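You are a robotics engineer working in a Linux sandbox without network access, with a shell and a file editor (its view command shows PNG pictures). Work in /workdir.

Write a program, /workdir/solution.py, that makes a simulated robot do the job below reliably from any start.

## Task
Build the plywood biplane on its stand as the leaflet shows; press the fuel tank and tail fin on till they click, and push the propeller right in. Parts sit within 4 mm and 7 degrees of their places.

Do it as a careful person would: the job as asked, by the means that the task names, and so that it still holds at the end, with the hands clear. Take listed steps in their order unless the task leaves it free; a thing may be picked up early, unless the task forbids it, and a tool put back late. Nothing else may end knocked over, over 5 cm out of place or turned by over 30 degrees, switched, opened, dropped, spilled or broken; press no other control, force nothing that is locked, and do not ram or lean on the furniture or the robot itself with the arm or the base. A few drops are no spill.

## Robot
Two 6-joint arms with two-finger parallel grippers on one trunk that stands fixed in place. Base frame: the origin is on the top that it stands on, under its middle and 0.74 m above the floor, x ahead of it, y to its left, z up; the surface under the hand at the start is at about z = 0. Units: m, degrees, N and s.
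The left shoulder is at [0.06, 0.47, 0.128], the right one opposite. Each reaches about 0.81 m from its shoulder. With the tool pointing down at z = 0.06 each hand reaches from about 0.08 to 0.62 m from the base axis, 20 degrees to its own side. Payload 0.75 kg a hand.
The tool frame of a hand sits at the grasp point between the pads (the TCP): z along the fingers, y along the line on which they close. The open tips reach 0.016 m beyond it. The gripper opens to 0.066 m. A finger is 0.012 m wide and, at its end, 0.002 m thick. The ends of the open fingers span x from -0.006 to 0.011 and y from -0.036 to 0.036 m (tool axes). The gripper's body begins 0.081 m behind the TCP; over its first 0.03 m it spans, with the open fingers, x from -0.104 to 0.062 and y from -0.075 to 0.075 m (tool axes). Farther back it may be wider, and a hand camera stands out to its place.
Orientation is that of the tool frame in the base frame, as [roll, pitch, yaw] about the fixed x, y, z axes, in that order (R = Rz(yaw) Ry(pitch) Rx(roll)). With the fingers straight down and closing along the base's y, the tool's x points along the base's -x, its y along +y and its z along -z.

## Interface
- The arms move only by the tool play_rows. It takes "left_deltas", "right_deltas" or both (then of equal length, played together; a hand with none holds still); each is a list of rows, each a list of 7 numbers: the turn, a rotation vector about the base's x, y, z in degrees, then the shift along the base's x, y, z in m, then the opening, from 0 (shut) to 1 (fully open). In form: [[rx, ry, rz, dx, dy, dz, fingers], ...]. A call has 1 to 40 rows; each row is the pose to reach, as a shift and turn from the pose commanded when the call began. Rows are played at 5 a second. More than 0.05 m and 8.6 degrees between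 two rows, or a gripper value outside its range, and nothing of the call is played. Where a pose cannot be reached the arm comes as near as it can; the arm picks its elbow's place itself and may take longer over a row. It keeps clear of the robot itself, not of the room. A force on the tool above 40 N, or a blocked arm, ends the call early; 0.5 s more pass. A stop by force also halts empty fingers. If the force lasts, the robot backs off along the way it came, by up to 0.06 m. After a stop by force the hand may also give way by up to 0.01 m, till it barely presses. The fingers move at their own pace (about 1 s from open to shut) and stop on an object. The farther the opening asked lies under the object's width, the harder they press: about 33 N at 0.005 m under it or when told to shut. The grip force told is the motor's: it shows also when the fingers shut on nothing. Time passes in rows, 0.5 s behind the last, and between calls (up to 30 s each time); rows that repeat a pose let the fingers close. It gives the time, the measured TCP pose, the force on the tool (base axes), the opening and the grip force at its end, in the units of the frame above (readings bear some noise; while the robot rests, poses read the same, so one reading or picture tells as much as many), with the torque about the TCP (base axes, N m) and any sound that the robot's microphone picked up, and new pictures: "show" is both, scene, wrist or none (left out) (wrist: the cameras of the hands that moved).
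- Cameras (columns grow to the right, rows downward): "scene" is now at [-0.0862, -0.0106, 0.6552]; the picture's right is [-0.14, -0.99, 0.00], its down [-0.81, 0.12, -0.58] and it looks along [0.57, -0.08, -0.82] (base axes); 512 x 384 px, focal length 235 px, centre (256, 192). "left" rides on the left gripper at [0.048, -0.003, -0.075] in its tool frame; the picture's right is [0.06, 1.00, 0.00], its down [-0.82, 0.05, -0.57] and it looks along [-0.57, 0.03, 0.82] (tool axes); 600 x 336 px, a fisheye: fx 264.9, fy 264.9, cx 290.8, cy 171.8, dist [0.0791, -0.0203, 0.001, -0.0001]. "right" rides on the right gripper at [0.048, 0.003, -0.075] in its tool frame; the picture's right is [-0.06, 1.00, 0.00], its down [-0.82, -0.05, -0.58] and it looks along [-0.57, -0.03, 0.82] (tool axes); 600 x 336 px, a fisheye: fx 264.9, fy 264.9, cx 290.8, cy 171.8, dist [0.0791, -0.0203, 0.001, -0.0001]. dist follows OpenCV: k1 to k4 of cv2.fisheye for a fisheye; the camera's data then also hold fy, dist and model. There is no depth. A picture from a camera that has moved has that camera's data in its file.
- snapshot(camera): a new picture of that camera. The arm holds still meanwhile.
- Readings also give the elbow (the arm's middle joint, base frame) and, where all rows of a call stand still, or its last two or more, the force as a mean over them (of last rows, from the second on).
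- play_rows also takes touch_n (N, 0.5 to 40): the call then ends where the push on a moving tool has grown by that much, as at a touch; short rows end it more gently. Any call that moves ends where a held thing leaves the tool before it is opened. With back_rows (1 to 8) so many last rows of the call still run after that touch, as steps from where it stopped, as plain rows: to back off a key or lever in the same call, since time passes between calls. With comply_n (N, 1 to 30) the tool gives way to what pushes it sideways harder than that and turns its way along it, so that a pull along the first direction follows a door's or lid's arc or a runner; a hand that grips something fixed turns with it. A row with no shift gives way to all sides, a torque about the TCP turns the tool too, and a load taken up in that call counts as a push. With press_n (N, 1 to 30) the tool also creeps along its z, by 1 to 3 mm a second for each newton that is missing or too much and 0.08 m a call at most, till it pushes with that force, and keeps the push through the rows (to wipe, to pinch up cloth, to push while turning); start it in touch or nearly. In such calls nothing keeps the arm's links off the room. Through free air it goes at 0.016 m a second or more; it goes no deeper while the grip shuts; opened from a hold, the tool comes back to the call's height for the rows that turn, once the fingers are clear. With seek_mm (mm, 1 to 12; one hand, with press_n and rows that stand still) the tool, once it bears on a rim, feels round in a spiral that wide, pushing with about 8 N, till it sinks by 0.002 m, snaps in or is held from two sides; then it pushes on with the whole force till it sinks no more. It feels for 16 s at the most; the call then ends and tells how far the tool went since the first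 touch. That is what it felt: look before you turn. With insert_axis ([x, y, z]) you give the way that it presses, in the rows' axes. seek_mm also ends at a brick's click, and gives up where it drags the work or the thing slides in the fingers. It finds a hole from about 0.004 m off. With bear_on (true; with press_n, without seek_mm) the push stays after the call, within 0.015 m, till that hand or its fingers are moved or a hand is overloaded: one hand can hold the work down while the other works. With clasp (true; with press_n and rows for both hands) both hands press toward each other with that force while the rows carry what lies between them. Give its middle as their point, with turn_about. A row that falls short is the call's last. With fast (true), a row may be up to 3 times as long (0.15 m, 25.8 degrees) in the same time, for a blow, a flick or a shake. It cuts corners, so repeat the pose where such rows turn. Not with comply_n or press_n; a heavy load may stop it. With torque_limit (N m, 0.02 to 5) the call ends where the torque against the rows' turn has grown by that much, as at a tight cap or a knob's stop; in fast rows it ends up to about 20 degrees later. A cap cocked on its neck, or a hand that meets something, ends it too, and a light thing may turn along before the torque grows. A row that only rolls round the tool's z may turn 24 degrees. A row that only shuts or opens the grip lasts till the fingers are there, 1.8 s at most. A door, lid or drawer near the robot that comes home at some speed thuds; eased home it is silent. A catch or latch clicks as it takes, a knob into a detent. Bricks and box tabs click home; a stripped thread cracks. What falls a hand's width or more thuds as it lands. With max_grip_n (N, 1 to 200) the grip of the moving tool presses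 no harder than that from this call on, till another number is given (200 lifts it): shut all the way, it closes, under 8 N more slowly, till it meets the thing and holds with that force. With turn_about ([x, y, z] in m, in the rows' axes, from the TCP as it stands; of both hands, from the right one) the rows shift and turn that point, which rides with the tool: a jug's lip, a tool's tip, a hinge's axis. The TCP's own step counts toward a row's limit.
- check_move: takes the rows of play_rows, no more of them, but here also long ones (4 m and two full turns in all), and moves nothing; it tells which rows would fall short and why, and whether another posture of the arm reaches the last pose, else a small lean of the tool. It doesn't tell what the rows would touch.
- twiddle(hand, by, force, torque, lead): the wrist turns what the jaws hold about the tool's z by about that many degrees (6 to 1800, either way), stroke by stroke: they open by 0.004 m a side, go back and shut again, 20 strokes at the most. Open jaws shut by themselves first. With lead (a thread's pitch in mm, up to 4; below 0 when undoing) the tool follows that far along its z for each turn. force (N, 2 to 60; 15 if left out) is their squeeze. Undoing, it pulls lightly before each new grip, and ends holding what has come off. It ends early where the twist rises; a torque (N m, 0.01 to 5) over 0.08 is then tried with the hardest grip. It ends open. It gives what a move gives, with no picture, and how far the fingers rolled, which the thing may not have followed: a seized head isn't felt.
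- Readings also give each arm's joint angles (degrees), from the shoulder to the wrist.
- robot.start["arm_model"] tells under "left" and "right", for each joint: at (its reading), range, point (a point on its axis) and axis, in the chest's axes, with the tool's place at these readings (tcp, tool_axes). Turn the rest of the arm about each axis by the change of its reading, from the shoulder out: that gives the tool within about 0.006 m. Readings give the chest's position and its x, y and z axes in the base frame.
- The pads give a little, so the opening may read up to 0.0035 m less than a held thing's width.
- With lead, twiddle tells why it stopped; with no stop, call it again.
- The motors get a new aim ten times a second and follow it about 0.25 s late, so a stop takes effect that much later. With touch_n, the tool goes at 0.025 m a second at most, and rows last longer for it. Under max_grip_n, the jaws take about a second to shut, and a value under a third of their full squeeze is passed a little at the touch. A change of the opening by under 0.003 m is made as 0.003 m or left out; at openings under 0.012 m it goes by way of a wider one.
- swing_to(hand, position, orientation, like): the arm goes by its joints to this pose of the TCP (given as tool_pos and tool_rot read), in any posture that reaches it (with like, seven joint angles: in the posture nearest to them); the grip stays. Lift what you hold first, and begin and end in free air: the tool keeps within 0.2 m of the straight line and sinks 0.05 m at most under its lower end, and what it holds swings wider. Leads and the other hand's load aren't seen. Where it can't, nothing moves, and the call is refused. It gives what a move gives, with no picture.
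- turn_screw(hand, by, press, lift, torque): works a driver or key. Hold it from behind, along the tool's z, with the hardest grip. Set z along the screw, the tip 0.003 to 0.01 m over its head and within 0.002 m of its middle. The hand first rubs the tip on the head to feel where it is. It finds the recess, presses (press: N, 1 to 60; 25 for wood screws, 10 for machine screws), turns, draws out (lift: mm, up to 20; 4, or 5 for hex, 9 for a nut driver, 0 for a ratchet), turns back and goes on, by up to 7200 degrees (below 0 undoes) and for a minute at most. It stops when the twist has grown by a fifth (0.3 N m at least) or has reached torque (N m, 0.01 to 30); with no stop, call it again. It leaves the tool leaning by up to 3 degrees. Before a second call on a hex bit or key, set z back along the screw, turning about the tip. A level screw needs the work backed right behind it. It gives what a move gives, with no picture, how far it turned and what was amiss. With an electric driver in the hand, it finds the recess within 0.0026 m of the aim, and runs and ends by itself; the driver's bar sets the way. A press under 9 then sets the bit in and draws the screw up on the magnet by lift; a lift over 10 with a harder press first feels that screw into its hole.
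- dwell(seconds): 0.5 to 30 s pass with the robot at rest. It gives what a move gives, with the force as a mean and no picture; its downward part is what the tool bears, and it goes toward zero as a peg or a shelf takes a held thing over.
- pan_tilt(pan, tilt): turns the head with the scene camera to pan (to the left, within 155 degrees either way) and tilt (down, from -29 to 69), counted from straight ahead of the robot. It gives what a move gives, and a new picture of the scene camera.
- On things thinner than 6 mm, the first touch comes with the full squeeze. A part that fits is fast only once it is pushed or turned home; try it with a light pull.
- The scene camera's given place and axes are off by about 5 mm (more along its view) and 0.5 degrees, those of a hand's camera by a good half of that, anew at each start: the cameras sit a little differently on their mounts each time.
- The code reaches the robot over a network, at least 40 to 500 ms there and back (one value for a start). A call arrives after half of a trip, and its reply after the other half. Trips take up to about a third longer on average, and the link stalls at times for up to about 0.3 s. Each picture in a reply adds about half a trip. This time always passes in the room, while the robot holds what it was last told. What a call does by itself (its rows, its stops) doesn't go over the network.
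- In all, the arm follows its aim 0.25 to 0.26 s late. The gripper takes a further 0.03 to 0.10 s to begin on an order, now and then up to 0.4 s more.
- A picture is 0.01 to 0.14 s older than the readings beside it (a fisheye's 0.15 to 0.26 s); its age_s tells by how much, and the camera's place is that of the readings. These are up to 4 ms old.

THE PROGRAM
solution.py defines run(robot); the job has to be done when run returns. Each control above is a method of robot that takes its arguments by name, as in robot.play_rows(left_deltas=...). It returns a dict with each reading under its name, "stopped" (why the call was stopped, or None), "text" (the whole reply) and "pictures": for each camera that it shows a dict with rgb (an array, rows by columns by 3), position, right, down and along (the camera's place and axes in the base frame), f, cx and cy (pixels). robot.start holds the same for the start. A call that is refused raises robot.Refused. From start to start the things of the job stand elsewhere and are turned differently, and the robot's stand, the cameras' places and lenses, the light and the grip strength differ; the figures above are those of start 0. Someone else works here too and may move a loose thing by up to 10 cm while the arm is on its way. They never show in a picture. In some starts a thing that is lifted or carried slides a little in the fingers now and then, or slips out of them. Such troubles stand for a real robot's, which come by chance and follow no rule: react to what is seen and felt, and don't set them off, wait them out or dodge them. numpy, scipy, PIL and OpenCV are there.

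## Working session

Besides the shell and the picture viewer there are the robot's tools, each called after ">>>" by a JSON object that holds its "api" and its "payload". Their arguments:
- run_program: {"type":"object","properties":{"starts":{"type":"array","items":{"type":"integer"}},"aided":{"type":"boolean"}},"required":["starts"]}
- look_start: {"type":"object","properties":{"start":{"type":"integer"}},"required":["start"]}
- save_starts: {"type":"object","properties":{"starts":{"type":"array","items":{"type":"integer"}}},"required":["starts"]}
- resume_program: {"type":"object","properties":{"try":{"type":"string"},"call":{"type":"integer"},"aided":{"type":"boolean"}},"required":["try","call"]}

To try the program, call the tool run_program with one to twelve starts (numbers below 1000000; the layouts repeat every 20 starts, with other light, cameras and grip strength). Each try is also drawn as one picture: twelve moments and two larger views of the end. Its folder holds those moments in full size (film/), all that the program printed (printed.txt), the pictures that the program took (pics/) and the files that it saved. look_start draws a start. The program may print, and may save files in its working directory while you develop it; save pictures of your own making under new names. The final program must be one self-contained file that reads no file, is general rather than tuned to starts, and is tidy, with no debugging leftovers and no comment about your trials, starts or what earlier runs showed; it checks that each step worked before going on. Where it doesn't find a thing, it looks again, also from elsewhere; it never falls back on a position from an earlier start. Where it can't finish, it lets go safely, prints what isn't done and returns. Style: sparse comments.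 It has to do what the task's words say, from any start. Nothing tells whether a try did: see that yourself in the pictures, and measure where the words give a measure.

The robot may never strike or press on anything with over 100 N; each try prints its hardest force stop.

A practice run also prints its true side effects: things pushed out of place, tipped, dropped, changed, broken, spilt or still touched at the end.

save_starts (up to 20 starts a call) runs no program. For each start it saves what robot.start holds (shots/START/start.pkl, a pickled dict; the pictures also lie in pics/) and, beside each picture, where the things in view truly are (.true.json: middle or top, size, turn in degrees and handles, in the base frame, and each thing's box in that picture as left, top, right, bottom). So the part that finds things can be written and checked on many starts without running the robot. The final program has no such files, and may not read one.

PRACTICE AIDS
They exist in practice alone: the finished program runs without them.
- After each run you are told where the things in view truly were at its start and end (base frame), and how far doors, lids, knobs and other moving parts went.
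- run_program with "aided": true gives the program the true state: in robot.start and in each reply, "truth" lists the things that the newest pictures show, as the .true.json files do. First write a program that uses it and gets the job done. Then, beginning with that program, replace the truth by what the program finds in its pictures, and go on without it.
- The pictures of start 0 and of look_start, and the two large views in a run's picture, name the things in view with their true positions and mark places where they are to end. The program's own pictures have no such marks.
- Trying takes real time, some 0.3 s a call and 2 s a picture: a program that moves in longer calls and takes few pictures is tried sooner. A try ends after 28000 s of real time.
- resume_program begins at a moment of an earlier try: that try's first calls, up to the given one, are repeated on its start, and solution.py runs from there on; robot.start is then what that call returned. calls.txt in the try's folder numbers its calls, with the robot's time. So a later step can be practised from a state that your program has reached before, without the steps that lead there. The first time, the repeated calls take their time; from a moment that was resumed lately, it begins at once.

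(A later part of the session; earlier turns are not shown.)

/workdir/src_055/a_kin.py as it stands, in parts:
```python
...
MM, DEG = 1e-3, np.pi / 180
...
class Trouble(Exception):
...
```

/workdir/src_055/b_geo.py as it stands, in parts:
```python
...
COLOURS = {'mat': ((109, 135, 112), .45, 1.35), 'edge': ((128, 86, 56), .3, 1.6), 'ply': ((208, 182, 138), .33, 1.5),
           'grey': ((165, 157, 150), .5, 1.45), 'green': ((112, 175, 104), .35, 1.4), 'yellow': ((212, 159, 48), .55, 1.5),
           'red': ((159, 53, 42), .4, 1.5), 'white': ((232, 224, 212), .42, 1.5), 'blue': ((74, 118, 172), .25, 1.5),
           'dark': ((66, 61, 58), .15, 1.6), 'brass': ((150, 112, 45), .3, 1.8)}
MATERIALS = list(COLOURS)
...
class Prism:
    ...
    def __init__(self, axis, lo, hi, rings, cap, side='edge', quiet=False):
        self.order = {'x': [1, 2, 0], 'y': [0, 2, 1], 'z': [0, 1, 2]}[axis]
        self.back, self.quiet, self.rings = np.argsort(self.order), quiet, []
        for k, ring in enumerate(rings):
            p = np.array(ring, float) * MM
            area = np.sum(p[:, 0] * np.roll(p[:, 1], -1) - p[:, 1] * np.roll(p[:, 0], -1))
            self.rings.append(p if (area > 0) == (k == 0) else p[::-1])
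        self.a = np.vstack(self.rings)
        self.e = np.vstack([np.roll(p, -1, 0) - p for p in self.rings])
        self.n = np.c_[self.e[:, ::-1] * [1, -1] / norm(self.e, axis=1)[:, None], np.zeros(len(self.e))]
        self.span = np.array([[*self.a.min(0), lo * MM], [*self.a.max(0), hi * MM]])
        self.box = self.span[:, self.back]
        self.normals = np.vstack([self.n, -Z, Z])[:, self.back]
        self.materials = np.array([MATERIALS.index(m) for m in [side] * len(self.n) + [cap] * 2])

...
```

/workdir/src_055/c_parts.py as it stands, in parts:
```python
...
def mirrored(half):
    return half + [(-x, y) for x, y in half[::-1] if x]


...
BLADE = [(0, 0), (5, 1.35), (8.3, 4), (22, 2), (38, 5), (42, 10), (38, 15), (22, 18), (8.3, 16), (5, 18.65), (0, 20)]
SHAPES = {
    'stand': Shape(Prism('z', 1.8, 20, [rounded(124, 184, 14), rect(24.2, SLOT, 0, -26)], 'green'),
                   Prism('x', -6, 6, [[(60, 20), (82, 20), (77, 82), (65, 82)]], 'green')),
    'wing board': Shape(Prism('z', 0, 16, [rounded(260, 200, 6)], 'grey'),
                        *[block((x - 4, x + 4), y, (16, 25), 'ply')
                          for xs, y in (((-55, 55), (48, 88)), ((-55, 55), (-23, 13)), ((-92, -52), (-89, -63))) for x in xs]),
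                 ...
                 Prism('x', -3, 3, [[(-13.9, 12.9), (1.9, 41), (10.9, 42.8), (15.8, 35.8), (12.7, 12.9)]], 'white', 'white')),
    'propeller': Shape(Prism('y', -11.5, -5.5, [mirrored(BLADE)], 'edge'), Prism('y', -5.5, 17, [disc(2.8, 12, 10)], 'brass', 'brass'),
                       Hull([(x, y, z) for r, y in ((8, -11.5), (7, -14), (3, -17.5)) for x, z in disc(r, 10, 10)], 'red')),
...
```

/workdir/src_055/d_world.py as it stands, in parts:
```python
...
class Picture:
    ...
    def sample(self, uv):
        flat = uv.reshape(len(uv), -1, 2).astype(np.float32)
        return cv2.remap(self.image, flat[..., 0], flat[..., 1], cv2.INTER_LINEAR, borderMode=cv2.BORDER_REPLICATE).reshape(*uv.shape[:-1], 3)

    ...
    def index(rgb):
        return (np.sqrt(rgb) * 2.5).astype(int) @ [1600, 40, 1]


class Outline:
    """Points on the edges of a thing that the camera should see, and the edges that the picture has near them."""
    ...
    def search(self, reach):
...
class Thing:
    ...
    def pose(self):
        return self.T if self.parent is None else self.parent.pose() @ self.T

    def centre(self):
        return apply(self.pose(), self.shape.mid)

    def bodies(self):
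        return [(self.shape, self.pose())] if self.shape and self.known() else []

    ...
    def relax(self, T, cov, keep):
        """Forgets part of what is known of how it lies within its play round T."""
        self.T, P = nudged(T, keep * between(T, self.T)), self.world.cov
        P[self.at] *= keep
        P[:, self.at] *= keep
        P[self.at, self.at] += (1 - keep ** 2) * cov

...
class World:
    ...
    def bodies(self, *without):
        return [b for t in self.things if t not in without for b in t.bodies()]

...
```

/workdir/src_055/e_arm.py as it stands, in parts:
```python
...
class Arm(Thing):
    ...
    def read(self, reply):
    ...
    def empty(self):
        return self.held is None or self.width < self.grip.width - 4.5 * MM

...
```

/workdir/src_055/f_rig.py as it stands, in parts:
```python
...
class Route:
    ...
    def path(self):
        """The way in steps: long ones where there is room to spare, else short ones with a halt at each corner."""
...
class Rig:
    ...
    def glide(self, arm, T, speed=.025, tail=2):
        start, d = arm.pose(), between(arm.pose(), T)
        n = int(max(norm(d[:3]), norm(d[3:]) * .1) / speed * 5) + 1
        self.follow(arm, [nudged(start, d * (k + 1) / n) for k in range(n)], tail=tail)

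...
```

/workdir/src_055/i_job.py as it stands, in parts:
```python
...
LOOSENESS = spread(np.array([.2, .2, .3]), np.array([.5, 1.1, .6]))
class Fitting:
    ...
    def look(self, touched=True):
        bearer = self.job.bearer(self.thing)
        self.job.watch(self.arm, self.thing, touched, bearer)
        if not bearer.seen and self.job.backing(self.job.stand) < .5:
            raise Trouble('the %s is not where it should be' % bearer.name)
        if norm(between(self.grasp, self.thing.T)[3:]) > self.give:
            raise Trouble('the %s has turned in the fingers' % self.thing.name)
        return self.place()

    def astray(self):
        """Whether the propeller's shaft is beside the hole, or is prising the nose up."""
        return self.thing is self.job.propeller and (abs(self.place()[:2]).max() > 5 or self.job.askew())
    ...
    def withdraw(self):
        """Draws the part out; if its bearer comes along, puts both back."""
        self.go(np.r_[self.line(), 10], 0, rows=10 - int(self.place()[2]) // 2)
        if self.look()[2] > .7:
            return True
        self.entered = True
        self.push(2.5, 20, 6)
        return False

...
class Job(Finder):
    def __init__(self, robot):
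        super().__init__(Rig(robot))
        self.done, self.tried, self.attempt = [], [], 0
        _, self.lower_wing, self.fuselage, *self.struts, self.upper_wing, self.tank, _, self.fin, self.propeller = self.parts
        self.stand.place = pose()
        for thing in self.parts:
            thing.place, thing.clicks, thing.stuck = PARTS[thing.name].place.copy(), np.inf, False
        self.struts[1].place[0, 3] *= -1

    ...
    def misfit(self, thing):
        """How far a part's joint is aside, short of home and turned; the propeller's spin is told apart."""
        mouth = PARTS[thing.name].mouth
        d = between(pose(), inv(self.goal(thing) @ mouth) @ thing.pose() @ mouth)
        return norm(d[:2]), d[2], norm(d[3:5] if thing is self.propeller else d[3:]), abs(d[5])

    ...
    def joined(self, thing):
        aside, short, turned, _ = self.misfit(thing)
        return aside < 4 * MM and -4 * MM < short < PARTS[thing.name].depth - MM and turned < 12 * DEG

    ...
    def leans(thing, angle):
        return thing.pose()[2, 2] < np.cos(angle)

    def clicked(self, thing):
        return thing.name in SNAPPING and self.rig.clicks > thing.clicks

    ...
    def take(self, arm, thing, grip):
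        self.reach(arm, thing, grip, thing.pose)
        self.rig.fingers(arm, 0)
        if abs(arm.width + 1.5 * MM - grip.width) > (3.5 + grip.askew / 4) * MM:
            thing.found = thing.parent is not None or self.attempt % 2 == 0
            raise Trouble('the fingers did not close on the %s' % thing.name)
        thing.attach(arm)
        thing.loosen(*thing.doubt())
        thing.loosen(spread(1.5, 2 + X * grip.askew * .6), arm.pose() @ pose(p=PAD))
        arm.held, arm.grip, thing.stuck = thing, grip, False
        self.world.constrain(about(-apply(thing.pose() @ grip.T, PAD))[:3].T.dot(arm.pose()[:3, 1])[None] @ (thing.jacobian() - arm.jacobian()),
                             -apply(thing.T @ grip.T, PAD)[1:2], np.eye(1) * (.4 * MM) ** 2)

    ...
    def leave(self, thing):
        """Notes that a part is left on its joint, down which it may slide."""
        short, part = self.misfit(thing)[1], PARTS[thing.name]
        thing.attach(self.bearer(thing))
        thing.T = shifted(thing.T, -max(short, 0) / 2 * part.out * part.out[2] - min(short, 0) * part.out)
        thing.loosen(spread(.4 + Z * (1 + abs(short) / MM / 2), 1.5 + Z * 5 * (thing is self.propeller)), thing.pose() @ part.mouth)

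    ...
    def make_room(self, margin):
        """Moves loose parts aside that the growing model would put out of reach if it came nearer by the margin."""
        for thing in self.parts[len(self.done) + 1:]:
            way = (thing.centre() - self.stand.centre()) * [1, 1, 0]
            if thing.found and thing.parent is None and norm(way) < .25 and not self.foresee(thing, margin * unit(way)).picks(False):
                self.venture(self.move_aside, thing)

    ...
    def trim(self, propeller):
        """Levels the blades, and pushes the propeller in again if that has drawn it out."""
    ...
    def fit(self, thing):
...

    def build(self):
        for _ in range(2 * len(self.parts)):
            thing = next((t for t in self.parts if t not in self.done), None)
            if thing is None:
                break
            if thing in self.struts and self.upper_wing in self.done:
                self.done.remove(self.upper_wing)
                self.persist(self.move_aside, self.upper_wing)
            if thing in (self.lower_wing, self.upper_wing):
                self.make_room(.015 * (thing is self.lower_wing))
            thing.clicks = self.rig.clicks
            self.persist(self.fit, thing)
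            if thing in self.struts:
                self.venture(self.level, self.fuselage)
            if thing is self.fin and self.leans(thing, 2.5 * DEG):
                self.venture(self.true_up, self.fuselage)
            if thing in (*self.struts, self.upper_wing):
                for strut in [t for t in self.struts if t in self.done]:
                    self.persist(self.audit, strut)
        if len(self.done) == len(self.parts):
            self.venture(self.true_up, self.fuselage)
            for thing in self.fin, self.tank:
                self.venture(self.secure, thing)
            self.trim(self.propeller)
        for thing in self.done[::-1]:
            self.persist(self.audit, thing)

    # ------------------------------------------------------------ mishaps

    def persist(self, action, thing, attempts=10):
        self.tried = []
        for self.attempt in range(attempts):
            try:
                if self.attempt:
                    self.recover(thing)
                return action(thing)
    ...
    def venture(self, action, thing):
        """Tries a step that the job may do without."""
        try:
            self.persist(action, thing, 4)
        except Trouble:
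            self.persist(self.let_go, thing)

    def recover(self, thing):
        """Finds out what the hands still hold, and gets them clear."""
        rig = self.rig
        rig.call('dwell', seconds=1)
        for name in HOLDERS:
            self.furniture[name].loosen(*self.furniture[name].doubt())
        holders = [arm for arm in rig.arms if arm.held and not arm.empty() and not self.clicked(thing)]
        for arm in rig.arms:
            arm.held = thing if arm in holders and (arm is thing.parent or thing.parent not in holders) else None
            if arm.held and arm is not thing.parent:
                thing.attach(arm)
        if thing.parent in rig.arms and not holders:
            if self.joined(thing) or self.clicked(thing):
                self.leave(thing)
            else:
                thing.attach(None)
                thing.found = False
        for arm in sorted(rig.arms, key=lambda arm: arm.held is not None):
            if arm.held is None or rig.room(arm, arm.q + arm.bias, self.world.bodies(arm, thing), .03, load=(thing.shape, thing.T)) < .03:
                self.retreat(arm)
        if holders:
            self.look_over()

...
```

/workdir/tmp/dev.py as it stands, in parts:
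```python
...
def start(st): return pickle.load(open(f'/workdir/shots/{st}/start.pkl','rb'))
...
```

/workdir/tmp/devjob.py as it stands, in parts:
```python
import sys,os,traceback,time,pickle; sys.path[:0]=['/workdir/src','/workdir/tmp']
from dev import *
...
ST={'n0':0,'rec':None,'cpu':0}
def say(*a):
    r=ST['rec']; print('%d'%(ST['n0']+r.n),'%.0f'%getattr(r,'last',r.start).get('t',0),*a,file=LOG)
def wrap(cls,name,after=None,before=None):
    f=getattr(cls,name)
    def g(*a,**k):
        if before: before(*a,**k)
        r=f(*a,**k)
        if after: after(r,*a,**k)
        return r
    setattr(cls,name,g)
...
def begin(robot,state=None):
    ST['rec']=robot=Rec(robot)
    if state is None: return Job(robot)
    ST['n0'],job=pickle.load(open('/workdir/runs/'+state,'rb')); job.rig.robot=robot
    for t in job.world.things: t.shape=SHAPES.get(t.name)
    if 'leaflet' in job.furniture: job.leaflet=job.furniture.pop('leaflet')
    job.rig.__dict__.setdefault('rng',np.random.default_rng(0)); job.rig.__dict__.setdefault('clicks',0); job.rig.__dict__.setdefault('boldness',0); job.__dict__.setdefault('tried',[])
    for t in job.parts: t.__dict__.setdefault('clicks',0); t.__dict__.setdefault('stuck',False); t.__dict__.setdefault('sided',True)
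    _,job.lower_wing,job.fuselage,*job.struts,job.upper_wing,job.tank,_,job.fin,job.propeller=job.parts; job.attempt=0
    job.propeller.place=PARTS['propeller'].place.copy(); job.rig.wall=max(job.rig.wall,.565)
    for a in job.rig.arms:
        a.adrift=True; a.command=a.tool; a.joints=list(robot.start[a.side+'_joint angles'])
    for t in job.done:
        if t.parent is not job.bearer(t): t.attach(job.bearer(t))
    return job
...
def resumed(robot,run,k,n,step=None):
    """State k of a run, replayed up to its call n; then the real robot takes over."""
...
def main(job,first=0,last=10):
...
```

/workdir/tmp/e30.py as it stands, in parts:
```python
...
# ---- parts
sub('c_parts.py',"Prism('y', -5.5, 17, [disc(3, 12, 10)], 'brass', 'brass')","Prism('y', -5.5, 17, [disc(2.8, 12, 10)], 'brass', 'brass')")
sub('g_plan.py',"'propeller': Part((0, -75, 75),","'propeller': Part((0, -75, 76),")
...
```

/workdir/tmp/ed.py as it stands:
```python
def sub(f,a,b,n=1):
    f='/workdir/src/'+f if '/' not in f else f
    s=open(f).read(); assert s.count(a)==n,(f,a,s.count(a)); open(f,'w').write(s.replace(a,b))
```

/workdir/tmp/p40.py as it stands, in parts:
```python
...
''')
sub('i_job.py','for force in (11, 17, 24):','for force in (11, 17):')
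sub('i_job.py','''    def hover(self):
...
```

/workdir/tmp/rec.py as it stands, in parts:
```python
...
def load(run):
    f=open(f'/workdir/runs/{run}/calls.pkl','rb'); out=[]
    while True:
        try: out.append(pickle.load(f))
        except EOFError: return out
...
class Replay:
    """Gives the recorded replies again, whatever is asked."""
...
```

```bash
cd /tmp/w; export OMP_NUM_THREADS=1; cat > d2.py <<'EOF'
import sys; sys.path[:0]=['/workdir/tmp']
from devjob import *
import d_world,glob
out=[]
def after(r,rig,arm,*f):
    t=job.propeller
    if t in f:
        e=Outline(r,r.camera.pose(),t.bodies(),rig.world.bodies(t),t.centre(),4.); e.search(3)
        inner=np.where(e.mine[:,0],-1,1)[:,None]*e.n*2.5+e.uv; rgb=r.sample(inner[:,None])[:,0]; mat=np.where(e.mine[:,0],e.material[:,0],e.material[:,1])
        m=mat==SHAPES['propeller'].pieces[0].materials[0] if hasattr(SHAPES['propeller'].pieces[0],'materials') else np.isin(mat,[MATERIALS.index(x) for x in ('edge','blade') if x in MATERIALS])
        c=np.median(rgb[m],0)/(r.camera.mat/COLOURS['mat'][0])
        out.append('%.2f %s u%.1f'%(t.fit.support,c.round().astype(int),np.median(r.lenient[Picture.index(rgb[m]),mat[m]])))
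        if len(out)==3: raise End
wrap(Rig,'look',after)
for p in sorted(glob.glob('/workdir/runs/05[46]_*/state_10.pkl'))[int(sys.argv[1])::2]:
    run=p.split('/')[3]; out.clear()
    R=Replay(run); job=begin(R,'%s/state_10.pkl'%run); R.n=ST['n0']
    for a in job.rig.arms: a.adrift=False
    try: job.build()
    except End as e: pass
    print(run,' | '.join(out),flush=True)
EOF
(python3 d2.py 0 > a0.txt 2>&1 &  python3 d2.py 1 > a1.txt 2>&1; wait); cat a0.txt a1.txt | sort; sed -n 13,60p /workdir/src/b_geo.py
```

```text
054_start323 0.84 [179 116  71] u0.5 | 0.96 [142  82  46] u1.2 | 0.93 [130  71  38] u1.5
054_start324 0.96 [146  92  52] u0.8 | 0.73 [82 54 29] u1.3 | 0.61 [61 37 17] u1.5
054_start325 0.78 [193 125  72] u1.0
054_start326 0.82 [225 140  85] u0.6
054_start329 0.80 [175 111  63] u0.7
054_start331 0.75 [154  94  52] u1.6
054_start332 0.78 [190 126  72] u0.8
054_start334 0.80 [172 106  60] u1.0 | 0.98 [69 39 19] u1.0 | 0.97 [67 37 17] u1.5
054_start338 0.87 [144  98  55] u0.6
054_start339 0.65 [198 119  68] u1.2
054_start340 0.86 [195 123  73] u0.8
056_start341 0.85 [140  92  52] u0.5
056_start343 0.88 [206 134  83] u0.3 | 0.96 [139  78  41] u1.3 | 0.91 [126  71  37] u1.5
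056_start344 0.97 [140  92  55] u0.4 | 0.89 [109  71  41] u0.4 | 0.82 [93 63 38] u0.3
056_start345 0.84 [189 127  76] u0.4
056_start346 0.86 [168 103  63] u0.3
056_start347 0.77 [155  94  55] u1.0
056_start348 0.85 [197 125  73] u0.6
056_start349 0.78 [165 104  61] u0.7
056_start350 0.83 [152 104  65] u0.3 | 0.86 [93 57 36] u0.8 | 0.77 [83 49 27] u0.8
056_start351 0.33 [248 147  79] u3.0 | 0.43 [218 129  67] u3.2 | 0.46 [297 181  97] u3.1
056_start352 0.81 [152  94  53] u1.0 | 0.91 [169 108  65] u0.5 | 0.83 [146  93  55] u0.6
class Prism:
    """An outline with holes (in mm), drawn out along an axis. Quiet ones only hide and block."""

    def __init__(self, axis, lo, hi, rings, cap, side='edge', quiet=False):
        self.order = {'x': [1, 2, 0], 'y': [0, 2, 1], 'z': [0, 1, 2]}[axis]
        self.back, self.quiet, self.rings = np.argsort(self.order), quiet, []
        for k, ring in enumerate(rings):
            p = np.array(ring, float) * MM
            area = np.sum(p[:, 0] * np.roll(p[:, 1], -1) - p[:, 1] * np.roll(p[:, 0], -1))
            self.rings.append(p if (area > 0) == (k == 0) else p[::-1])
        self.a = np.vstack(self.rings)
        self.e = np.vstack([np.roll(p, -1, 0) - p for p in self.rings])
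        self.n = np.c_[self.e[:, ::-1] * [1, -1] / norm(self.e, axis=1)[:, None], np.zeros(len(self.e))]
        self.span = np.array([[*self.a.min(0), lo * MM], [*self.a.max(0), hi * MM]])
        self.box = self.span[:, self.back]
        self.normals = np.vstack([self.n, -Z, Z])[:, self.back]
        self.materials = np.array([MATERIALS.index(m) for m in [side] * len(self.n) + [cap] * 2])

    def inside(self, p):
        y = p[:, 1:2] - self.a[:, 1]
        crossed = (y >= 0) != (y >= self.e[:, 1])
        return (crossed & (p[:, :1] < self.a[:, 0] + y * self.e[:, 0] / (self.e[:, 1] + 1e-15))).sum(1) % 2 == 1

    def hit(self, o, d):
        """Distance and face for rays from o along d."""
        o, d = o[self.order], d[:, self.order] + 1e-12
        near, far = np.sort((self.span[:, 2:] - o[2]) / d[:, 2], axis=0)
        w = self.a - o[:2]
        facing = d[:, :1] * self.e[:, 1] - d[:, 1:2] * self.e[:, 0] + 1e-18
        t = (w[:, 0] * self.e[:, 1] - w[:, 1] * self.e[:, 0]) / facing
        u = (w[:, 0] * d[:, 1:2] - w[:, 1] * d[:, :1]) / facing
        t[(facing > 0) | (u < 0) | (u > 1) | (t < np.maximum(near, 0)[:, None]) | (t > far[:, None])] = np.inf
        cap = (near > 0) & self.inside(o[:2] + d[:, :2] * near[:, None])
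        return np.where(cap, near, t.min(1)), np.where(cap, len(self.n) + (d[:, 2] < 0), t.argmin(1))

    def distance(self, p):
        p = p[:, self.order]
        w = p[:, None, :2] - self.a
        u = np.clip((w * self.e).sum(2) / (self.e ** 2).sum(1), 0, 1)
        flat = np.sqrt(((w - u[..., None] * self.e) ** 2).sum(2).min(1)) * np.where(self.inside(p), -1, 1)
        along = np.maximum(self.span[0, 2] - p[:, 2], p[:, 2] - self.span[1, 2])
        return np.hypot(np.maximum(flat, 0), np.maximum(along, 0)) + np.minimum(np.maximum(flat, along), 0)

    def edges(self):
        """Rows of start, end and the normals of the two faces that meet there."""
        rows, k, (lo, hi) = [], 0, self.span[:, 2]
        for ring in self.rings:
            n = self.n[k:k + len(ring)]
```

```bash
cd /workdir/tmp; cat > /tmp/e3.py <<'EOF'
import sys; sys.path.insert(0,'/workdir/tmp')
from ed import sub
sub('b_geo.py',"'brass': ((150, 112, 45), .3, 1.8)}","'brass': ((150, 112, 45), .3, 1.8), 'blade': ((170, 105, 59), .35, 1.8)}",1)
sub('c_parts.py',"[mirrored(BLADE)], 'edge')","[mirrored(BLADE)], 'blade', 'blade')",1)
sub('i_job.py','''        holders = [arm for arm in rig.arms if arm.held and not arm.empty() and not self.clicked(thing)]
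''','''        # A part that sits in its joint is let go of: pulling on it might lift the model.
        seated = self.clicked(thing) or self.joined(thing) and self.misfit(thing)[1] < PARTS[thing.name].depth - 2.5 * MM
        holders = [arm for arm in rig.arms if arm.held and not arm.empty() and not seated]
''',1)
sub('i_job.py','''            if self.joined(thing) or self.clicked(thing):
                self.leave(thing)
''','''            if seated or self.joined(thing):
                rig.glide(thing.parent, thing.parent.pose(), tail=6)
                self.leave(thing)
''',1)
EOF
python3 /tmp/e3.py; cd /tmp/w; export OMP_NUM_THREADS=1
sed -i "s/    for a in job.rig.arms: a.adrift=False/    for a in job.rig.arms: a.adrift=False; a.camera.table=None/; s/        m=mat==SHAPES.*/        m=mat==MATERIALS.index('blade')/" d2.py
(python3 d2.py 0 > a0.txt 2>&1 &  python3 d2.py 1 > a1.txt 2>&1; wait); cat a0.txt a1.txt | sort
```

```text
                   ~~~~~~~~~~~~~~~~~~~~~~~~~~~~~~~~~~~~~~~~~~~~~~~~~~^^^^^^^^^^
         ~~~~~~~~~^^
    picture = self.snapshot(arm)
    r=f(*a,**k)
    r=f(*a,**k)
    r=f(*a,**k)
    r=f(*a,**k)
    return Picture(self.call('snapshot', camera=arm.side)['pictures'][arm.side], arm.camera)
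    return action(thing)
    self.centre(self.fin, [grip for grip in grips('fin') if grip.width < 7 * MM])
    self.persist(action, thing, 4)
    self.reach(arm, thing, grip, lambda: self.stand.pose() @ thing.place)
    self.rig.look(arm, thing, self.stand, *others)
    self.venture(self.true_up, self.fuselage)
    self.watch(arm, thing)
    try: job.build()
    ~~~~~~~~~~^^^^^^^^^^^^
    ~~~~~~~~~~^^^^^^^^^^^^^^^^^^^^^^^^^^^^^^^^^^^^^^^^^^^^^^^^^^^^^^^^^^^
    ~~~~~~~~~~~^^^^^^^^^^^^^^^^^^^^^^^^^^^^^^^^^^^^^^^^^^^^^^^^^^^^^^^^^^^^^^^^^^
    ~~~~~~~~~~~~^^^^^^^^^^^^^^^^^^
    ~~~~~~~~~~~~^^^^^^^^^^^^^^^^^^^^^^^^^^^^^
    ~~~~~~~~~~~~~^^^^^^^^^^^^^^^^^^^^^^^^^^^^^^^^^
  File "/tmp/w/d2.py", line 19, in <module>
  File "/workdir/src/f_rig.py", line 129, in snapshot
  File "/workdir/src/f_rig.py", line 132, in look
  File "/workdir/src/i_job.py", line 210, in watch
  File "/workdir/src/i_job.py", line 229, in reach
  File "/workdir/src/i_job.py", line 580, in centre
  File "/workdir/src/i_job.py", line 611, in true_up
  File "/workdir/src/i_job.py", line 646, in build
  File "/workdir/src/i_job.py", line 661, in persist
  File "/workdir/src/i_job.py", line 669, in venture
  File "/workdir/tmp/devjob.py", line 14, in g
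  File "/workdir/tmp/devjob.py", line 14, in g
  File "/workdir/tmp/devjob.py", line 14, in g
  File "/workdir/tmp/devjob.py", line 14, in g
054_start323 0.86 [181 118  74] u0.2 | 0.99 [149  87  48] u0.2 | 0.94 [130  74  39] u0.3
054_start324 0.96 [161 102  58] u0.1 | 0.75 [82 53 28] u0.4 | 0.61 [59 36 16] u0.8
054_start325 0.89 [193 125  72] u0.2
054_start326 0.87 [226 141  88] u0.3
054_start331 0.82 [149  92  53] u0.2
054_start334 0.85 [174 107  61] u0.1 | 0.97 [64 41 22] u1.0 | 0.95 [61 36 16] u1.6
054_start339 0.71 [198 120  68] u0.1
056_start341 0.88 [142  94  54] u0.5
056_start344 0.98 [141  92  55] u0.2 | 0.90 [108  69  42] u0.2 | 0.84 [93 61 38] u0.2
056_start346 0.85 [165 101  62] u0.3
056_start348 0.89 [211 134  79] u0.3
056_start350 0.86 [163 109  69] u0.2 | 0.86 [93 57 36] u0.2 | 0.78 [82 48 27] u0.1
056_start352 0.87 [148  90  52] u0.1 | 0.93 [164 104  63] u0.1 | 0.86 [145  93  55] u0.1
KeyError: 'right'
Traceback (most recent call last):
```

```bash
cd /tmp/w; export OMP_NUM_THREADS=1; sed -i "s/    except End as e: pass/    except (End,KeyError) as e: pass/" d2.py; python3 d2.py 0 2>&1 | sort
```

```text
054_start323 0.86 [181 118  74] u0.2 | 0.99 [149  87  48] u0.2 | 0.94 [130  74  39] u0.3
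054_start325 0.89 [193 125  72] u0.2
054_start329 
054_start332 0.87 [181 114  67] u0.1
054_start338 0.89 [147 104  58] u0.6
054_start340 0.92 [194 123  73] u0.1
056_start343 0.85 [224 143  89] u0.2 | 0.97 [139  78  44] u0.3 | 0.94 [123  68  36] u0.4
056_start345 0.92 [191 128  77] u0.3
056_start347 
056_start349 0.86 [166 104  62] u0.2
056_start351 0.52 [254 160  85] u0.2 | 0.65 [229 143  74] u0.3
```

```bash
cd /workdir; python3 - <<'EOF'
p='src/i_job.py'; s=open(p).read()
a=s.index('    def build(self):'); b=s.index('    # ------------------------------------------------------------ mishaps')
s=s[:a]+'''    def take_stock(self):
        """Audits all fitted parts, and returns those that are gone from the model."""
        gone = []
        for thing in list(self.done):
            self.persist(self.audit, thing)
            gone += [thing] * (thing not in self.done and not thing.seen)
        for thing in gone:
            thing.found = False
        return gone

    def add(self, thing):
        """Fits the next part, with what has to be done before and after it."""
        if thing in self.struts and self.upper_wing in self.done:
            self.done.remove(self.upper_wing)
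            self.persist(self.move_aside, self.upper_wing)
        if thing in (self.lower_wing, self.upper_wing):
            self.make_room(.015 * (thing is self.lower_wing))
        thing.clicks = self.rig.clicks
        self.persist(self.fit, thing)
        if thing in self.struts:
            self.venture(self.level, self.fuselage)
        if thing is self.fin and self.leans(thing, 2.5 * DEG):
            self.venture(self.true_up, self.fuselage)
        if thing in (*self.struts, self.upper_wing):
            for strut in [t for t in self.struts if t in self.done]:
                self.persist(self.audit, strut)

    def build(self):
        for _ in range(2 * len(self.parts)):
            thing = next((t for t in self.parts if t not in self.done), None)
            if thing is None:
                break
            try:
                self.add(thing)
            except Trouble:
                # A model that has fallen apart is built anew, unless parts of it have clicked together.
                self.persist(self.let_go, thing)
                gone = self.take_stock()
                if not gone or self.rig.clicks:
                    raise
                for part in gone:
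                    self.persist(self.search, part, 3)
        if len(self.done) == len(self.parts):
            self.venture(self.true_up, self.fuselage)
            for thing in self.fin, self.tank:
                self.venture(self.secure, thing)
            self.trim(self.propeller)
        self.take_stock()

'''+s[b:]
open(p,'w').write(s)
EOF
sed -n 150,214p src/h_find.py
```

```text
            for k in (1, .4):
                centre = apply(T, shape.mid)
                cov = spread(free[[2, 2, 0]] * shape.radius * 70 * k, free * min(.3 / shape.radius + 2, 13) * k)
                ray = unit(centre - self.view[:3, 3])
                cov[:3, :3] += np.outer(ray, ray) * (.012 * k * free[0]) ** 2
                fit = Fit(self.picture, self.laden(name, T), self.known, centre, cov)
                T = nudged(pose(p=centre), fit.motion) @ pose(p=-centre) @ T
                if fit.support < .25:
                    break
            results.append((fit.support, *self.agreement(name, T), T, fit))
        return results


class Finder:
    """Keeps track of the things of the job."""

    def __init__(self, rig):
        self.rig, self.world = rig, rig.world
        self.furniture = {name: self.missing(name) for name in ('stand', *HOLDERS)}
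        self.stand, self.leaflet, self.parts = self.furniture['stand'], self.missing('leaflet'), [self.missing(name) for name in STEPS]
        self.find_furniture(Picture(rig.robot.start['pictures']['scene'], rig.head))

    def missing(self, name):
        thing = Thing(self.world, name, pose(), spread(1, 1))
        thing.found, thing.sided = False, True
        return thing

    def right_way_up(self, thing, T):
        """Of the poses that look alike, the one with the top up or, as after tipping off a board, outward."""
        outward = min((T[:3, 3] - self.furniture[name].centre() for name in HOLDERS), key=norm) * [1, 1, 0]
        T = max((T @ alike for alike in PARTS[thing.name].alike), key=lambda T: T[:3, 2] @ (Z + .3 * unit(outward)))
        thing.sided = T[2, 2] > .5
        return T

    def identify(self, thing, search, ups, hunches=(), least=.55):
        """Takes the best fitting of the search's candidates for the thing, if one is good enough."""
        search.cargo = [(p.shape, inv(thing.pose()) @ p.pose()) for p in self.parts if p.found and p.on(thing)]
        if not thing.T[:3, 3].any():
            search.cargo = [(SHAPES[name], T) for name, T in HOLDERS.get(thing.name, [])[:3]]
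        found = [c for c in search.candidates(thing.name, ups, hunches)
                 if c[0] > least and c[2] > .3 and c[3] > .6 and -.015 < apply(c[4], thing.shape.corners)[:, 2].min() < .15]
        if not found:
            return False
        *_, T, fit = max(found, key=lambda c: c[0] ** 2 * c[1])
        if thing in self.parts:
            thing.reset(self.right_way_up(thing, T), spread(30, 20))
        else:
            thing.reset(T, spread(np.array([30, 30, .1]), np.array([.1, .1, 10])))
        thing.found = thing.seen = True
        G = self.world.relation(thing, search.picture.camera, thing.centre())
        self.world.constrain(G, np.zeros(6), np.linalg.inv(fit.information / 4 + np.linalg.inv(spread(15, 10))))
        search.update()
        return True

    def fill(self, board):
        """Supposes that the parts which are still missing are in the board's holders."""
        supposed = []
        for name, T in HOLDERS.get(board.name, []):
            thing = next((p for p in self.parts if p.name == name and not p.found), None)
            if thing and gap([(thing.shape, board.pose() @ T)], [b for p in self.parts for b in p.bodies()], MM) >= MM:
                thing.reset(T, spread(np.array([1, 1, .4]), np.array([.5, .5, .8])), board)
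                thing.found = True
                supposed.append(thing)
        return supposed
```

```bash
cd /workdir; sed -i 's/        for thing in list(self.done):\n            self.persist(self.audit/X/' src/i_job.py; python3 - <<'EOF'
import sys; sys.path.insert(0,'/workdir/tmp')
import os; os.chdir('/workdir/tmp')
from ed import sub
sub('i_job.py',"        for thing in list(self.done):\n","        for thing in self.done[::-1]:\n",1)
sub('i_job.py',"                for part in gone:\n","                for part in gone[::-1]:\n",1)
EOF
cat > tmp/stub_342.py <<'EOF'
import sys; sys.path[:0]=['/workdir/tmp']
from devjob import *
def step(j):
    for a in j.rig.arms: a.adrift=False; a.camera.table=None
    j.rig.head.table=None
    j.venture(j.level,j.fuselage)
    j.persist(j.audit,j.struts[0])
    j.struts[1].clicks=j.rig.clicks; j.persist(j.fit,j.struts[1])
def run(robot):
    n=196 if robot.start['t']<490 else 204
    REC=Job.recover
    if n==204:
        def old(s,t):
            J=s.joined; s.joined=lambda t:False
            try: REC(s,t)
            finally: del s.joined
        Job.recover=old
    else:
        def stop(s,t): raise End
        Job.recover=stop
    job,_=resumed(robot,'056_start342',4,n,step)
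    Job.recover=REC
    for a in job.rig.arms: a.adrift=True; a.command=a.tool
    t=job.struts[1]
    say('resumed',t.parent.name,job.joined(t),(np.array(job.misfit(t))*[1e3,1e3,57,57]).round(1))
    if robot.__class__.__name__=='Dry': return job
    if n==196:
        first=[1]
        def act(t):
            if first: first.pop(); raise Trouble('the strut has turned in the fingers')
            job.fit(t)
        job.persist(act,t); job.venture(job.level,job.fuselage)
        main(job,last=6)
    else:
        P=Job.persist
        def persist(s,action,thing,attempts=10):
            if action==s.search and thing in s.struts and any(x.found for x in s.struts): return
            return P(s,action,thing,3 if action==s.fit and thing is t and len(s.done)==4 and not hasattr(s,'again') else attempts)
        Job.persist=persist
        wrap(Job,'take_stock',lambda r,s:(setattr(s,'again',1),say(' > stock',[x.name for x in r])))
        main(job)
if __name__=='__main__':
    for t in (488,515): run(type('Dry',(),dict(start={'t':t},Refused=KeyError))())
EOF
cd /tmp/w; export OMP_NUM_THREADS=1; python3 /workdir/tmp/stub_342.py; grep resumed log.txt; sed -n 204p /workdir/runs/056_start342/calls.txt
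```

```text
the strut has turned in the fingers
the strut has turned in the fingers
196 488 resumed right False [10.3  2.5 10.9  2.8]
204 515 resumed right False [356.4 167.5  71.5  68.7]
204 512.4 s snapshot
```

```bash
cd /workdir; python3 - <<'EOF'
import cv2,numpy as np,sys
sys.path.insert(0,'tmp')
from rec import load
C=load('056_start342'); ims=[]
for n in (194,196):
    p=C[n][2]['pictures']['right']['rgb'][...,::-1]
    a=cv2.resize(p[150:336,230:420],None,fx=3.4,fy=3.4,interpolation=cv2.INTER_CUBIC)
    o=cv2.imread('runs/056_start342/ov/%d.jpg'%n); b=cv2.resize(o[225:504,345:630],a.shape[1::-1])
    ims.append(np.hstack([a,b]))
cv2.imwrite('tmp/o.png',np.vstack(ims))
for n in range(191,200):
    r=C[n][2]; print(n,C[n][0],r.get('right_tool_pos'),r.get('right_tool_rot'),r.get('right_contact_force'),r.get('right_width'))
EOF
```

```text
191 snapshot None None None None
192 play_rows [0.3725, 0.0535, 0.1235] [-171.7, 25.5, -106.0] [4.3, 7.3, 2.2] 0.005
193 play_rows [0.3714, 0.0566, 0.1251] [-171.8, 25.4, -105.8] [2.5, 2.8, 1.0] 0.005
194 snapshot None None None None
195 play_rows [0.3824, 0.0447, 0.1126] [174.4, 30.5, -113.3] [6.8, 6.0, 0.0] 0.005
196 snapshot None None None None
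197 dwell [0.3823, 0.0446, 0.1129] [174.5, 30.5, -113.2] [5.5, 6.5, -0.6] 0.005
198 play_rows [0.3836, 0.0416, 0.1443] [174.6, 29.5, -112.4] [-6.1, -4.2, -5.2] 0.005
199 play_rows [0.3434, -0.3141, 0.2376] [179.6, 0.4, 179.6] [6.7, 3.7, 1.8] 0.005
```

View /workdir/tmp/o.png

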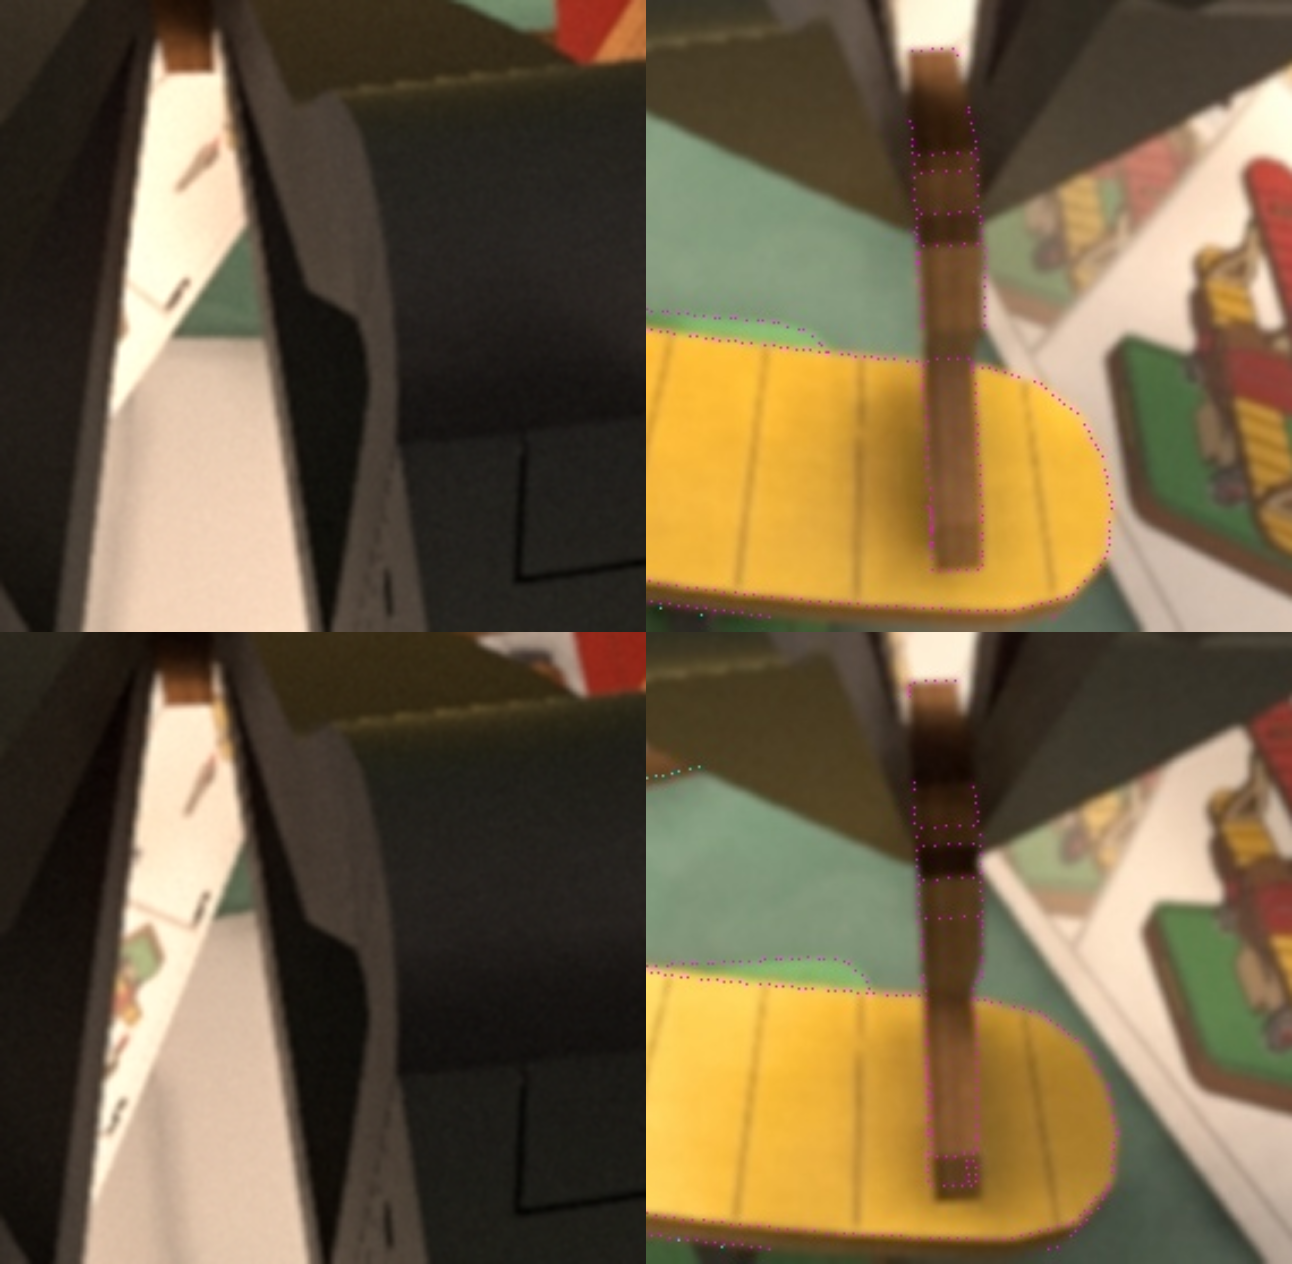

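```bash
cd /workdir/tmp; cat > /tmp/e4.py <<'EOF'
import sys; sys.path.insert(0,'/workdir/tmp')
from ed import sub
sub('i_job.py','''            raise Trouble('the %s has turned in the fingers' % self.thing.name)
        return self.place()
''','''            raise Trouble('the %s has turned in the fingers' % self.thing.name)
        place = self.place()
        self.thing.sunk = place[2] < -2.5 and abs(place[:2]).max() < 4
        return place
''',1)
sub('i_job.py','''        """Draws the part out; if its bearer comes along, puts both back."""
''','''        """Draws the part out; if its bearer comes along, puts both back."""
        self.thing.sunk = False
''',1)
sub('i_job.py','''thing.place, thing.clicks, thing.stuck = PARTS[thing.name].place.copy(), np.inf, False''','''thing.place, thing.clicks, thing.stuck, thing.sunk = PARTS[thing.name].place.copy(), np.inf, False, False''',1)
sub('i_job.py','''arm.held, arm.grip, thing.stuck = thing, grip, False''','''arm.held, arm.grip, thing.stuck, thing.sunk = thing, grip, False, False''',1)
sub('i_job.py','''        seated = self.clicked(thing) or self.joined(thing) and self.misfit(thing)[1] < PARTS[thing.name].depth - 2.5 * MM
''','''        seated = self.clicked(thing) or thing.sunk and thing.parent in rig.arms
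''',1)
sub('i_job.py','''                rig.glide(thing.parent, thing.parent.pose(), tail=6)
                self.leave(thing)
''','''                rig.glide(thing.parent, thing.parent.pose(), tail=6)
                self.leave(thing)
                if not self.joined(thing):
                    thing.relax(inv(thing.parent.place) @ thing.place, 9 * LOOSENESS, 0)
''',1)
EOF
python3 /tmp/e4.py; cd ..; sed -i "s/t.__dict__.setdefault('stuck',False);/t.__dict__.setdefault('stuck',False); t.__dict__.setdefault('sunk',False);/" tmp/devjob.py
python3 - <<'EOF'
s=open('/workdir/tmp/stub_342.py').read()
s=s.replace("""            J=s.joined; s.joined=lambda t:False
            try: REC(s,t)
            finally: del s.joined
""","""            t.sunk=False; REC(s,t)
""").replace("job.joined(t),(np","job.joined(t),t.sunk,(np")
open('/workdir/tmp/stub_342.py','w').write(s)
EOF
cd /tmp/w; export OMP_NUM_THREADS=1; python3 /workdir/tmp/stub_342.py; grep resumed log.txt; cd /workdir; sed '/^if __name__/,$d' tmp/stub_342.py > solution.py; grep -n "def recover" -A32 src/i_job.py
```

```text
the strut has turned in the fingers
the strut has turned in the fingers
196 488 resumed right False True [10.3  2.5 10.9  2.8]
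204 515 resumed right False False [356.4 167.5  71.5  68.7]
698:    def recover(self, thing):
699-        """Finds out what the hands still hold, and gets them clear."""
700-        rig = self.rig
701-        rig.call('dwell', seconds=1)
702-        for name in HOLDERS:
703-            self.furniture[name].loosen(*self.furniture[name].doubt())
704-        # A part that sits in its joint is let go of: pulling on it might lift the model.
705-        seated = self.clicked(thing) or thing.sunk and thing.parent in rig.arms
706-        holders = [arm for arm in rig.arms if arm.held and not arm.empty() and not seated]
707-        for arm in rig.arms:
708-            arm.held = thing if arm in holders and (arm is thing.parent or thing.parent not in holders) else None
709-            if arm.held and arm is not thing.parent:
710-                thing.attach(arm)
711-        if thing.parent in rig.arms and not holders:
712-            if seated or self.joined(thing):
713-                rig.glide(thing.parent, thing.parent.pose(), tail=6)
714-                self.leave(thing)
715-                if not self.joined(thing):
716-                    thing.relax(inv(thing.parent.place) @ thing.place, 9 * LOOSENESS, 0)
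717-            else:
718-                thing.attach(None)
719-                thing.found = False
720-        for arm in sorted(rig.arms, key=lambda arm: arm.held is not None):
721-            if arm.held is None or rig.room(arm, arm.q + arm.bias, self.world.bodies(arm, thing), .03, load=(thing.shape, thing.T)) < .03:
722-                self.retreat(arm)
723-        if holders:
724-            self.look_over()
725-
726-    def regain(self, thing):
727-        """Sees how a part lies in the hand; if that isn't plain, or after several mishaps, lays it down."""
728-        arm = thing.parent
729-        thing.loosen(*thing.doubt())
730-        self.rig.look(arm, thing)
```

```bash
cd /workdir; sed -i 's/self.thing.sunk = place\[2\] < -2.5 and/self.thing.sunk = -place[2] > .4 * self.depth and/' src/i_job.py; grep -n "thing.sunk = -" src/i_job.py
```

```text
57:        self.thing.sunk = -place[2] > .4 * self.depth and abs(place[:2]).max() < 4
```

>>> {"api": "resume_program", "payload": {"try": "056_start342", "call": 196}}

```text
start 342: the program ran to its end; ended at 1371 s after 282 calls; force stops 0; side effects: none; picture: runs/057_start342/film.png
truly, at the start (base frame, m): biplane stand middle [0.299, 0.051, 0.041], turned 159.0 degrees; undercarriage middle [0.118, -0.034, 0.036], turned -122.0 degrees; lower wing middle [0.281, 0.391, 0.028], turned -93.0 degrees; fuselage middle [0.322, -0.239, 0.051], turned -178.0 degrees; wing strut middle [0.225, -0.273, 0.036], turned -88.0 degrees; wing strut middle [0.226, -0.311, 0.036], turned -88.0 degrees; upper wing middle [0.354, 0.388, 0.028], turned -93.0 degrees; tailplane middle [0.213, 0.467, 0.028], turned -93.0 degrees; propeller middle [0.243, -0.347, 0.043], turned 2.0 degrees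; fuel tank middle [0.168, 0.298, 0.015], turned -94.0 degrees; tail fin middle [0.166, 0.157, 0.006], turned 32.0 degrees; biplane leaflet middle [0.524, 0.098, 0.133], turned -93.0 degrees; wing parts board middle [0.286, 0.391, 0.013], turned -93.0 degrees; fuselage parts board middle [0.27, -0.256, 0.025], turned -88.0 degrees
truly, at the end (base frame, m): biplane stand middle [0.298, 0.052, 0.041], turned 159.0 degrees; undercarriage middle [0.308, 0.076, 0.043], turned 160.0 degrees; lower wing middle [0.308, 0.077, 0.063], turned -20.0 degrees; fuselage middle [0.298, 0.05, 0.101], turned 160.0 degrees; wing strut middle [0.234, 0.103, 0.092], turned -20.0 degrees; wing strut middle [0.381, 0.05, 0.092], turned -20.0 degrees; upper wing middle [0.308, 0.077, 0.121], turned -20.0 degrees; tailplane middle [0.213, 0.467, 0.028], turned -93.0 degrees; propeller middle [0.243, -0.347, 0.043], turned 2.0 degrees; fuel tank middle [0.168, 0.298, 0.015], turned -94.0 degrees; tail fin middle [0.166, 0.157, 0.006], turned 32.0 degrees; wing parts board middle [0.286, 0.391, 0.013], turned -93.0 degrees; fuselage parts board middle [0.27, -0.256, 0.025], turned -88.0 degrees; biplane leaflet middle [0.524, 0.098, 0.133], turned -93.0 degrees
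the strut has turned in the fingers
the strut has turned in the fingers
done 6
```

>>> {"api": "resume_program", "payload": {"try": "056_start342", "call": 204}}

```text
start 342: the program ran to its end; ended at 4262 s after 1112 calls; force stops 0; side effects: none; picture: runs/058_start342/film.png
truly, at the start (base frame, m): biplane stand middle [0.299, 0.051, 0.041], turned 159.0 degrees; undercarriage middle [0.118, -0.034, 0.036], turned -122.0 degrees; lower wing middle [0.281, 0.391, 0.028], turned -93.0 degrees; fuselage middle [0.322, -0.239, 0.051], turned -178.0 degrees; wing strut middle [0.225, -0.273, 0.036], turned -88.0 degrees; wing strut middle [0.226, -0.311, 0.036], turned -88.0 degrees; upper wing middle [0.354, 0.388, 0.028], turned -93.0 degrees; tailplane middle [0.213, 0.467, 0.028], turned -93.0 degrees; propeller middle [0.243, -0.347, 0.043], turned 2.0 degrees; fuel tank middle [0.168, 0.298, 0.015], turned -94.0 degrees; tail fin middle [0.166, 0.157, 0.006], turned 32.0 degrees; biplane leaflet middle [0.524, 0.098, 0.133], turned -93.0 degrees; wing parts board middle [0.286, 0.391, 0.013], turned -93.0 degrees; fuselage parts board middle [0.27, -0.256, 0.025], turned -88.0 degrees
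truly, at the end (base frame, m): biplane stand middle [0.304, 0.03, 0.041], turned 152.0 degrees; undercarriage middle [0.316, 0.053, 0.043], turned 152.0 degrees; lower wing middle [0.317, 0.053, 0.063], turned 152.0 degrees; fuselage middle [0.303, 0.028, 0.101], turned 152.0 degrees; wing strut middle [-0.065, -0.269, 0.003], turned -131.0 degrees; wing strut middle [0.248, 0.089, 0.092], turned 152.0 degrees; upper wing middle [0.354, 0.388, 0.028], turned -93.0 degrees; tailplane middle [0.213, 0.467, 0.028], turned -93.0 degrees; propeller middle [0.245, -0.346, 0.043], turned -2.0 degrees; fuel tank middle [0.168, 0.298, 0.015], turned -94.0 degrees; tail fin middle [0.166, 0.157, 0.006], turned 32.0 degrees; wing parts board middle [0.286, 0.391, 0.013], turned -93.0 degrees; fuselage parts board middle [0.273, -0.255, 0.025], turned -88.0 degrees; biplane leaflet middle [0.524, 0.098, 0.133], turned -93.0 degrees
the strut has turned in the fingers
n(s.done)==4 and not hasattr(s,'again') else attempts)
  File "/workdir/src/i_job.py", line 689, in persist
    raise Trouble('giving up on the %s' % thing.name)
a_kin.Trouble: giving up on the strut

done 4
```

```bash
cd /workdir; grep -E "TROUBLE| > |DONE|END" runs/057_start342/log.txt | cut -c1-120 | tail -12; echo; grep -E "TROUBLE| > |DONE|END" runs/058_start342/log.txt | grep -v "recover\|look_over" | cut -c1-110 | head -60
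```

```text
256 633  > search upper wing
325 0  TROUBLE the upper wing is not to be found
325 0  > recover upper wing
326 887  > search upper wing
396 0  TROUBLE the upper wing is not to be found
396 0  > recover upper wing
397 1143  > search upper wing
406 0  > drag upper wing
418 1208  > towed [ -14.  -79.    0.   -0.   -0. -122.]
455 0  > withdraw upper wing 
476 0 DONE upper wing [ 0.1 -0.2  0.3 -0.2  0.3  0.7] clicks 0
478 1371 END 6 un[-0.2 -0.2  0.1] lo[-0.3 -0.3  0.1] fu[-0.4 -0.3  0.3] st[0.1 0.4 0.1] st[-0.3 -1.2  0.1] up[ 0.1 -0.2 

196 0  TROUBLE the strut has turned in the fingers
205 0  > put_down right
226 0  TROUBLE the lower wing is not where it should be
233 0  > put_down right
253 0  TROUBLE the lower wing is not where it should be
260 0  > put_down right
279 0  TROUBLE the lower wing is not where it should be
279 0  TROUBLE giving up on the strut
285 744  > put_down right
301 0  > AUDIT FAILED strut [ -7.9  -1.7  10.2  -2.3 -10.7  -0.2]
309 0  > AUDIT FAILED fuselage [-1.7  0.6  0.6 -1.9 -2.8  1.9]
317 0  > AUDIT FAILED lower wing [ 1.  -2.9 -4.6 -3.2 -9.  -0.5]
323 0  > AUDIT FAILED undercarriage [-0.1 -0.2  0.1 -0.6 -0.4  0.2]
323 0  > stock ['strut', 'fuselage', 'lower wing', 'undercarriage']
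323 0  > search undercarriage
334 0  > search lower wing
341 0  > search fuselage
376 0 DONE undercarriage [-0.1  0.1 -0.1 -0.   0.  -0. ] clicks 0
376 0  > move_aside fuselage
379 0  > drag fuselage
390 1079  > towed [ 40. -69.   0.   0.   0.   0.]
405 0  > put_down right
423 1168  TROUBLE a move ended early: stopped in row 6 (right hand): the held thing left the tool; the command
424 1170  > search lower wing
476 0  > withdraw lower wing 
491 0 DONE lower wing [ 0.2 -0.2 -0.1 -0.  -0.1 -0. ] clicks 0
540 0 DONE fuselage [ 0.2 -0.6  0.1  0.3 -0.  -0.6] clicks 0
540 0  > search strut
579 0  > withdraw strut 
597 0 DONE strut [-0.5 -0.2 -0.2  0.  -0.5  0.3] clicks 0
601 0  > search strut
671 0  > drag strut
674 0  TROUBLE the strut is not where it should be
678 0  > search strut
742 0  TROUBLE the strut is not to be found
743 2150  > search strut
811 0  TROUBLE the strut is not to be found
812 2384  > search strut
862 0  > drag strut
865 0  TROUBLE the strut is not where it should be
869 0  > search strut
939 0  TROUBLE the strut is not to be found
940 2839  > search strut
991 0  > drag strut
994 0  TROUBLE the strut is not where it should be
998 0  > search strut
1068 0  TROUBLE the strut is not to be found
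1069 3315  > search strut
1145 0  TROUBLE the strut is not to be found
1146 3592  > search strut
1232 0  TROUBLE the strut is not to be found
1233 3953  > search strut
1309 0  TROUBLE the strut is not to be found
1309 0  TROUBLE giving up on the strut
1315 0  > stock []
1316 4262 END 4 un[-0.2 -0.  -0. ] lo[-0.3 -0.5 -0.2] fu[-0.2 -0.3 -0. ] st[-0.7 -0.1 -0.2]
```

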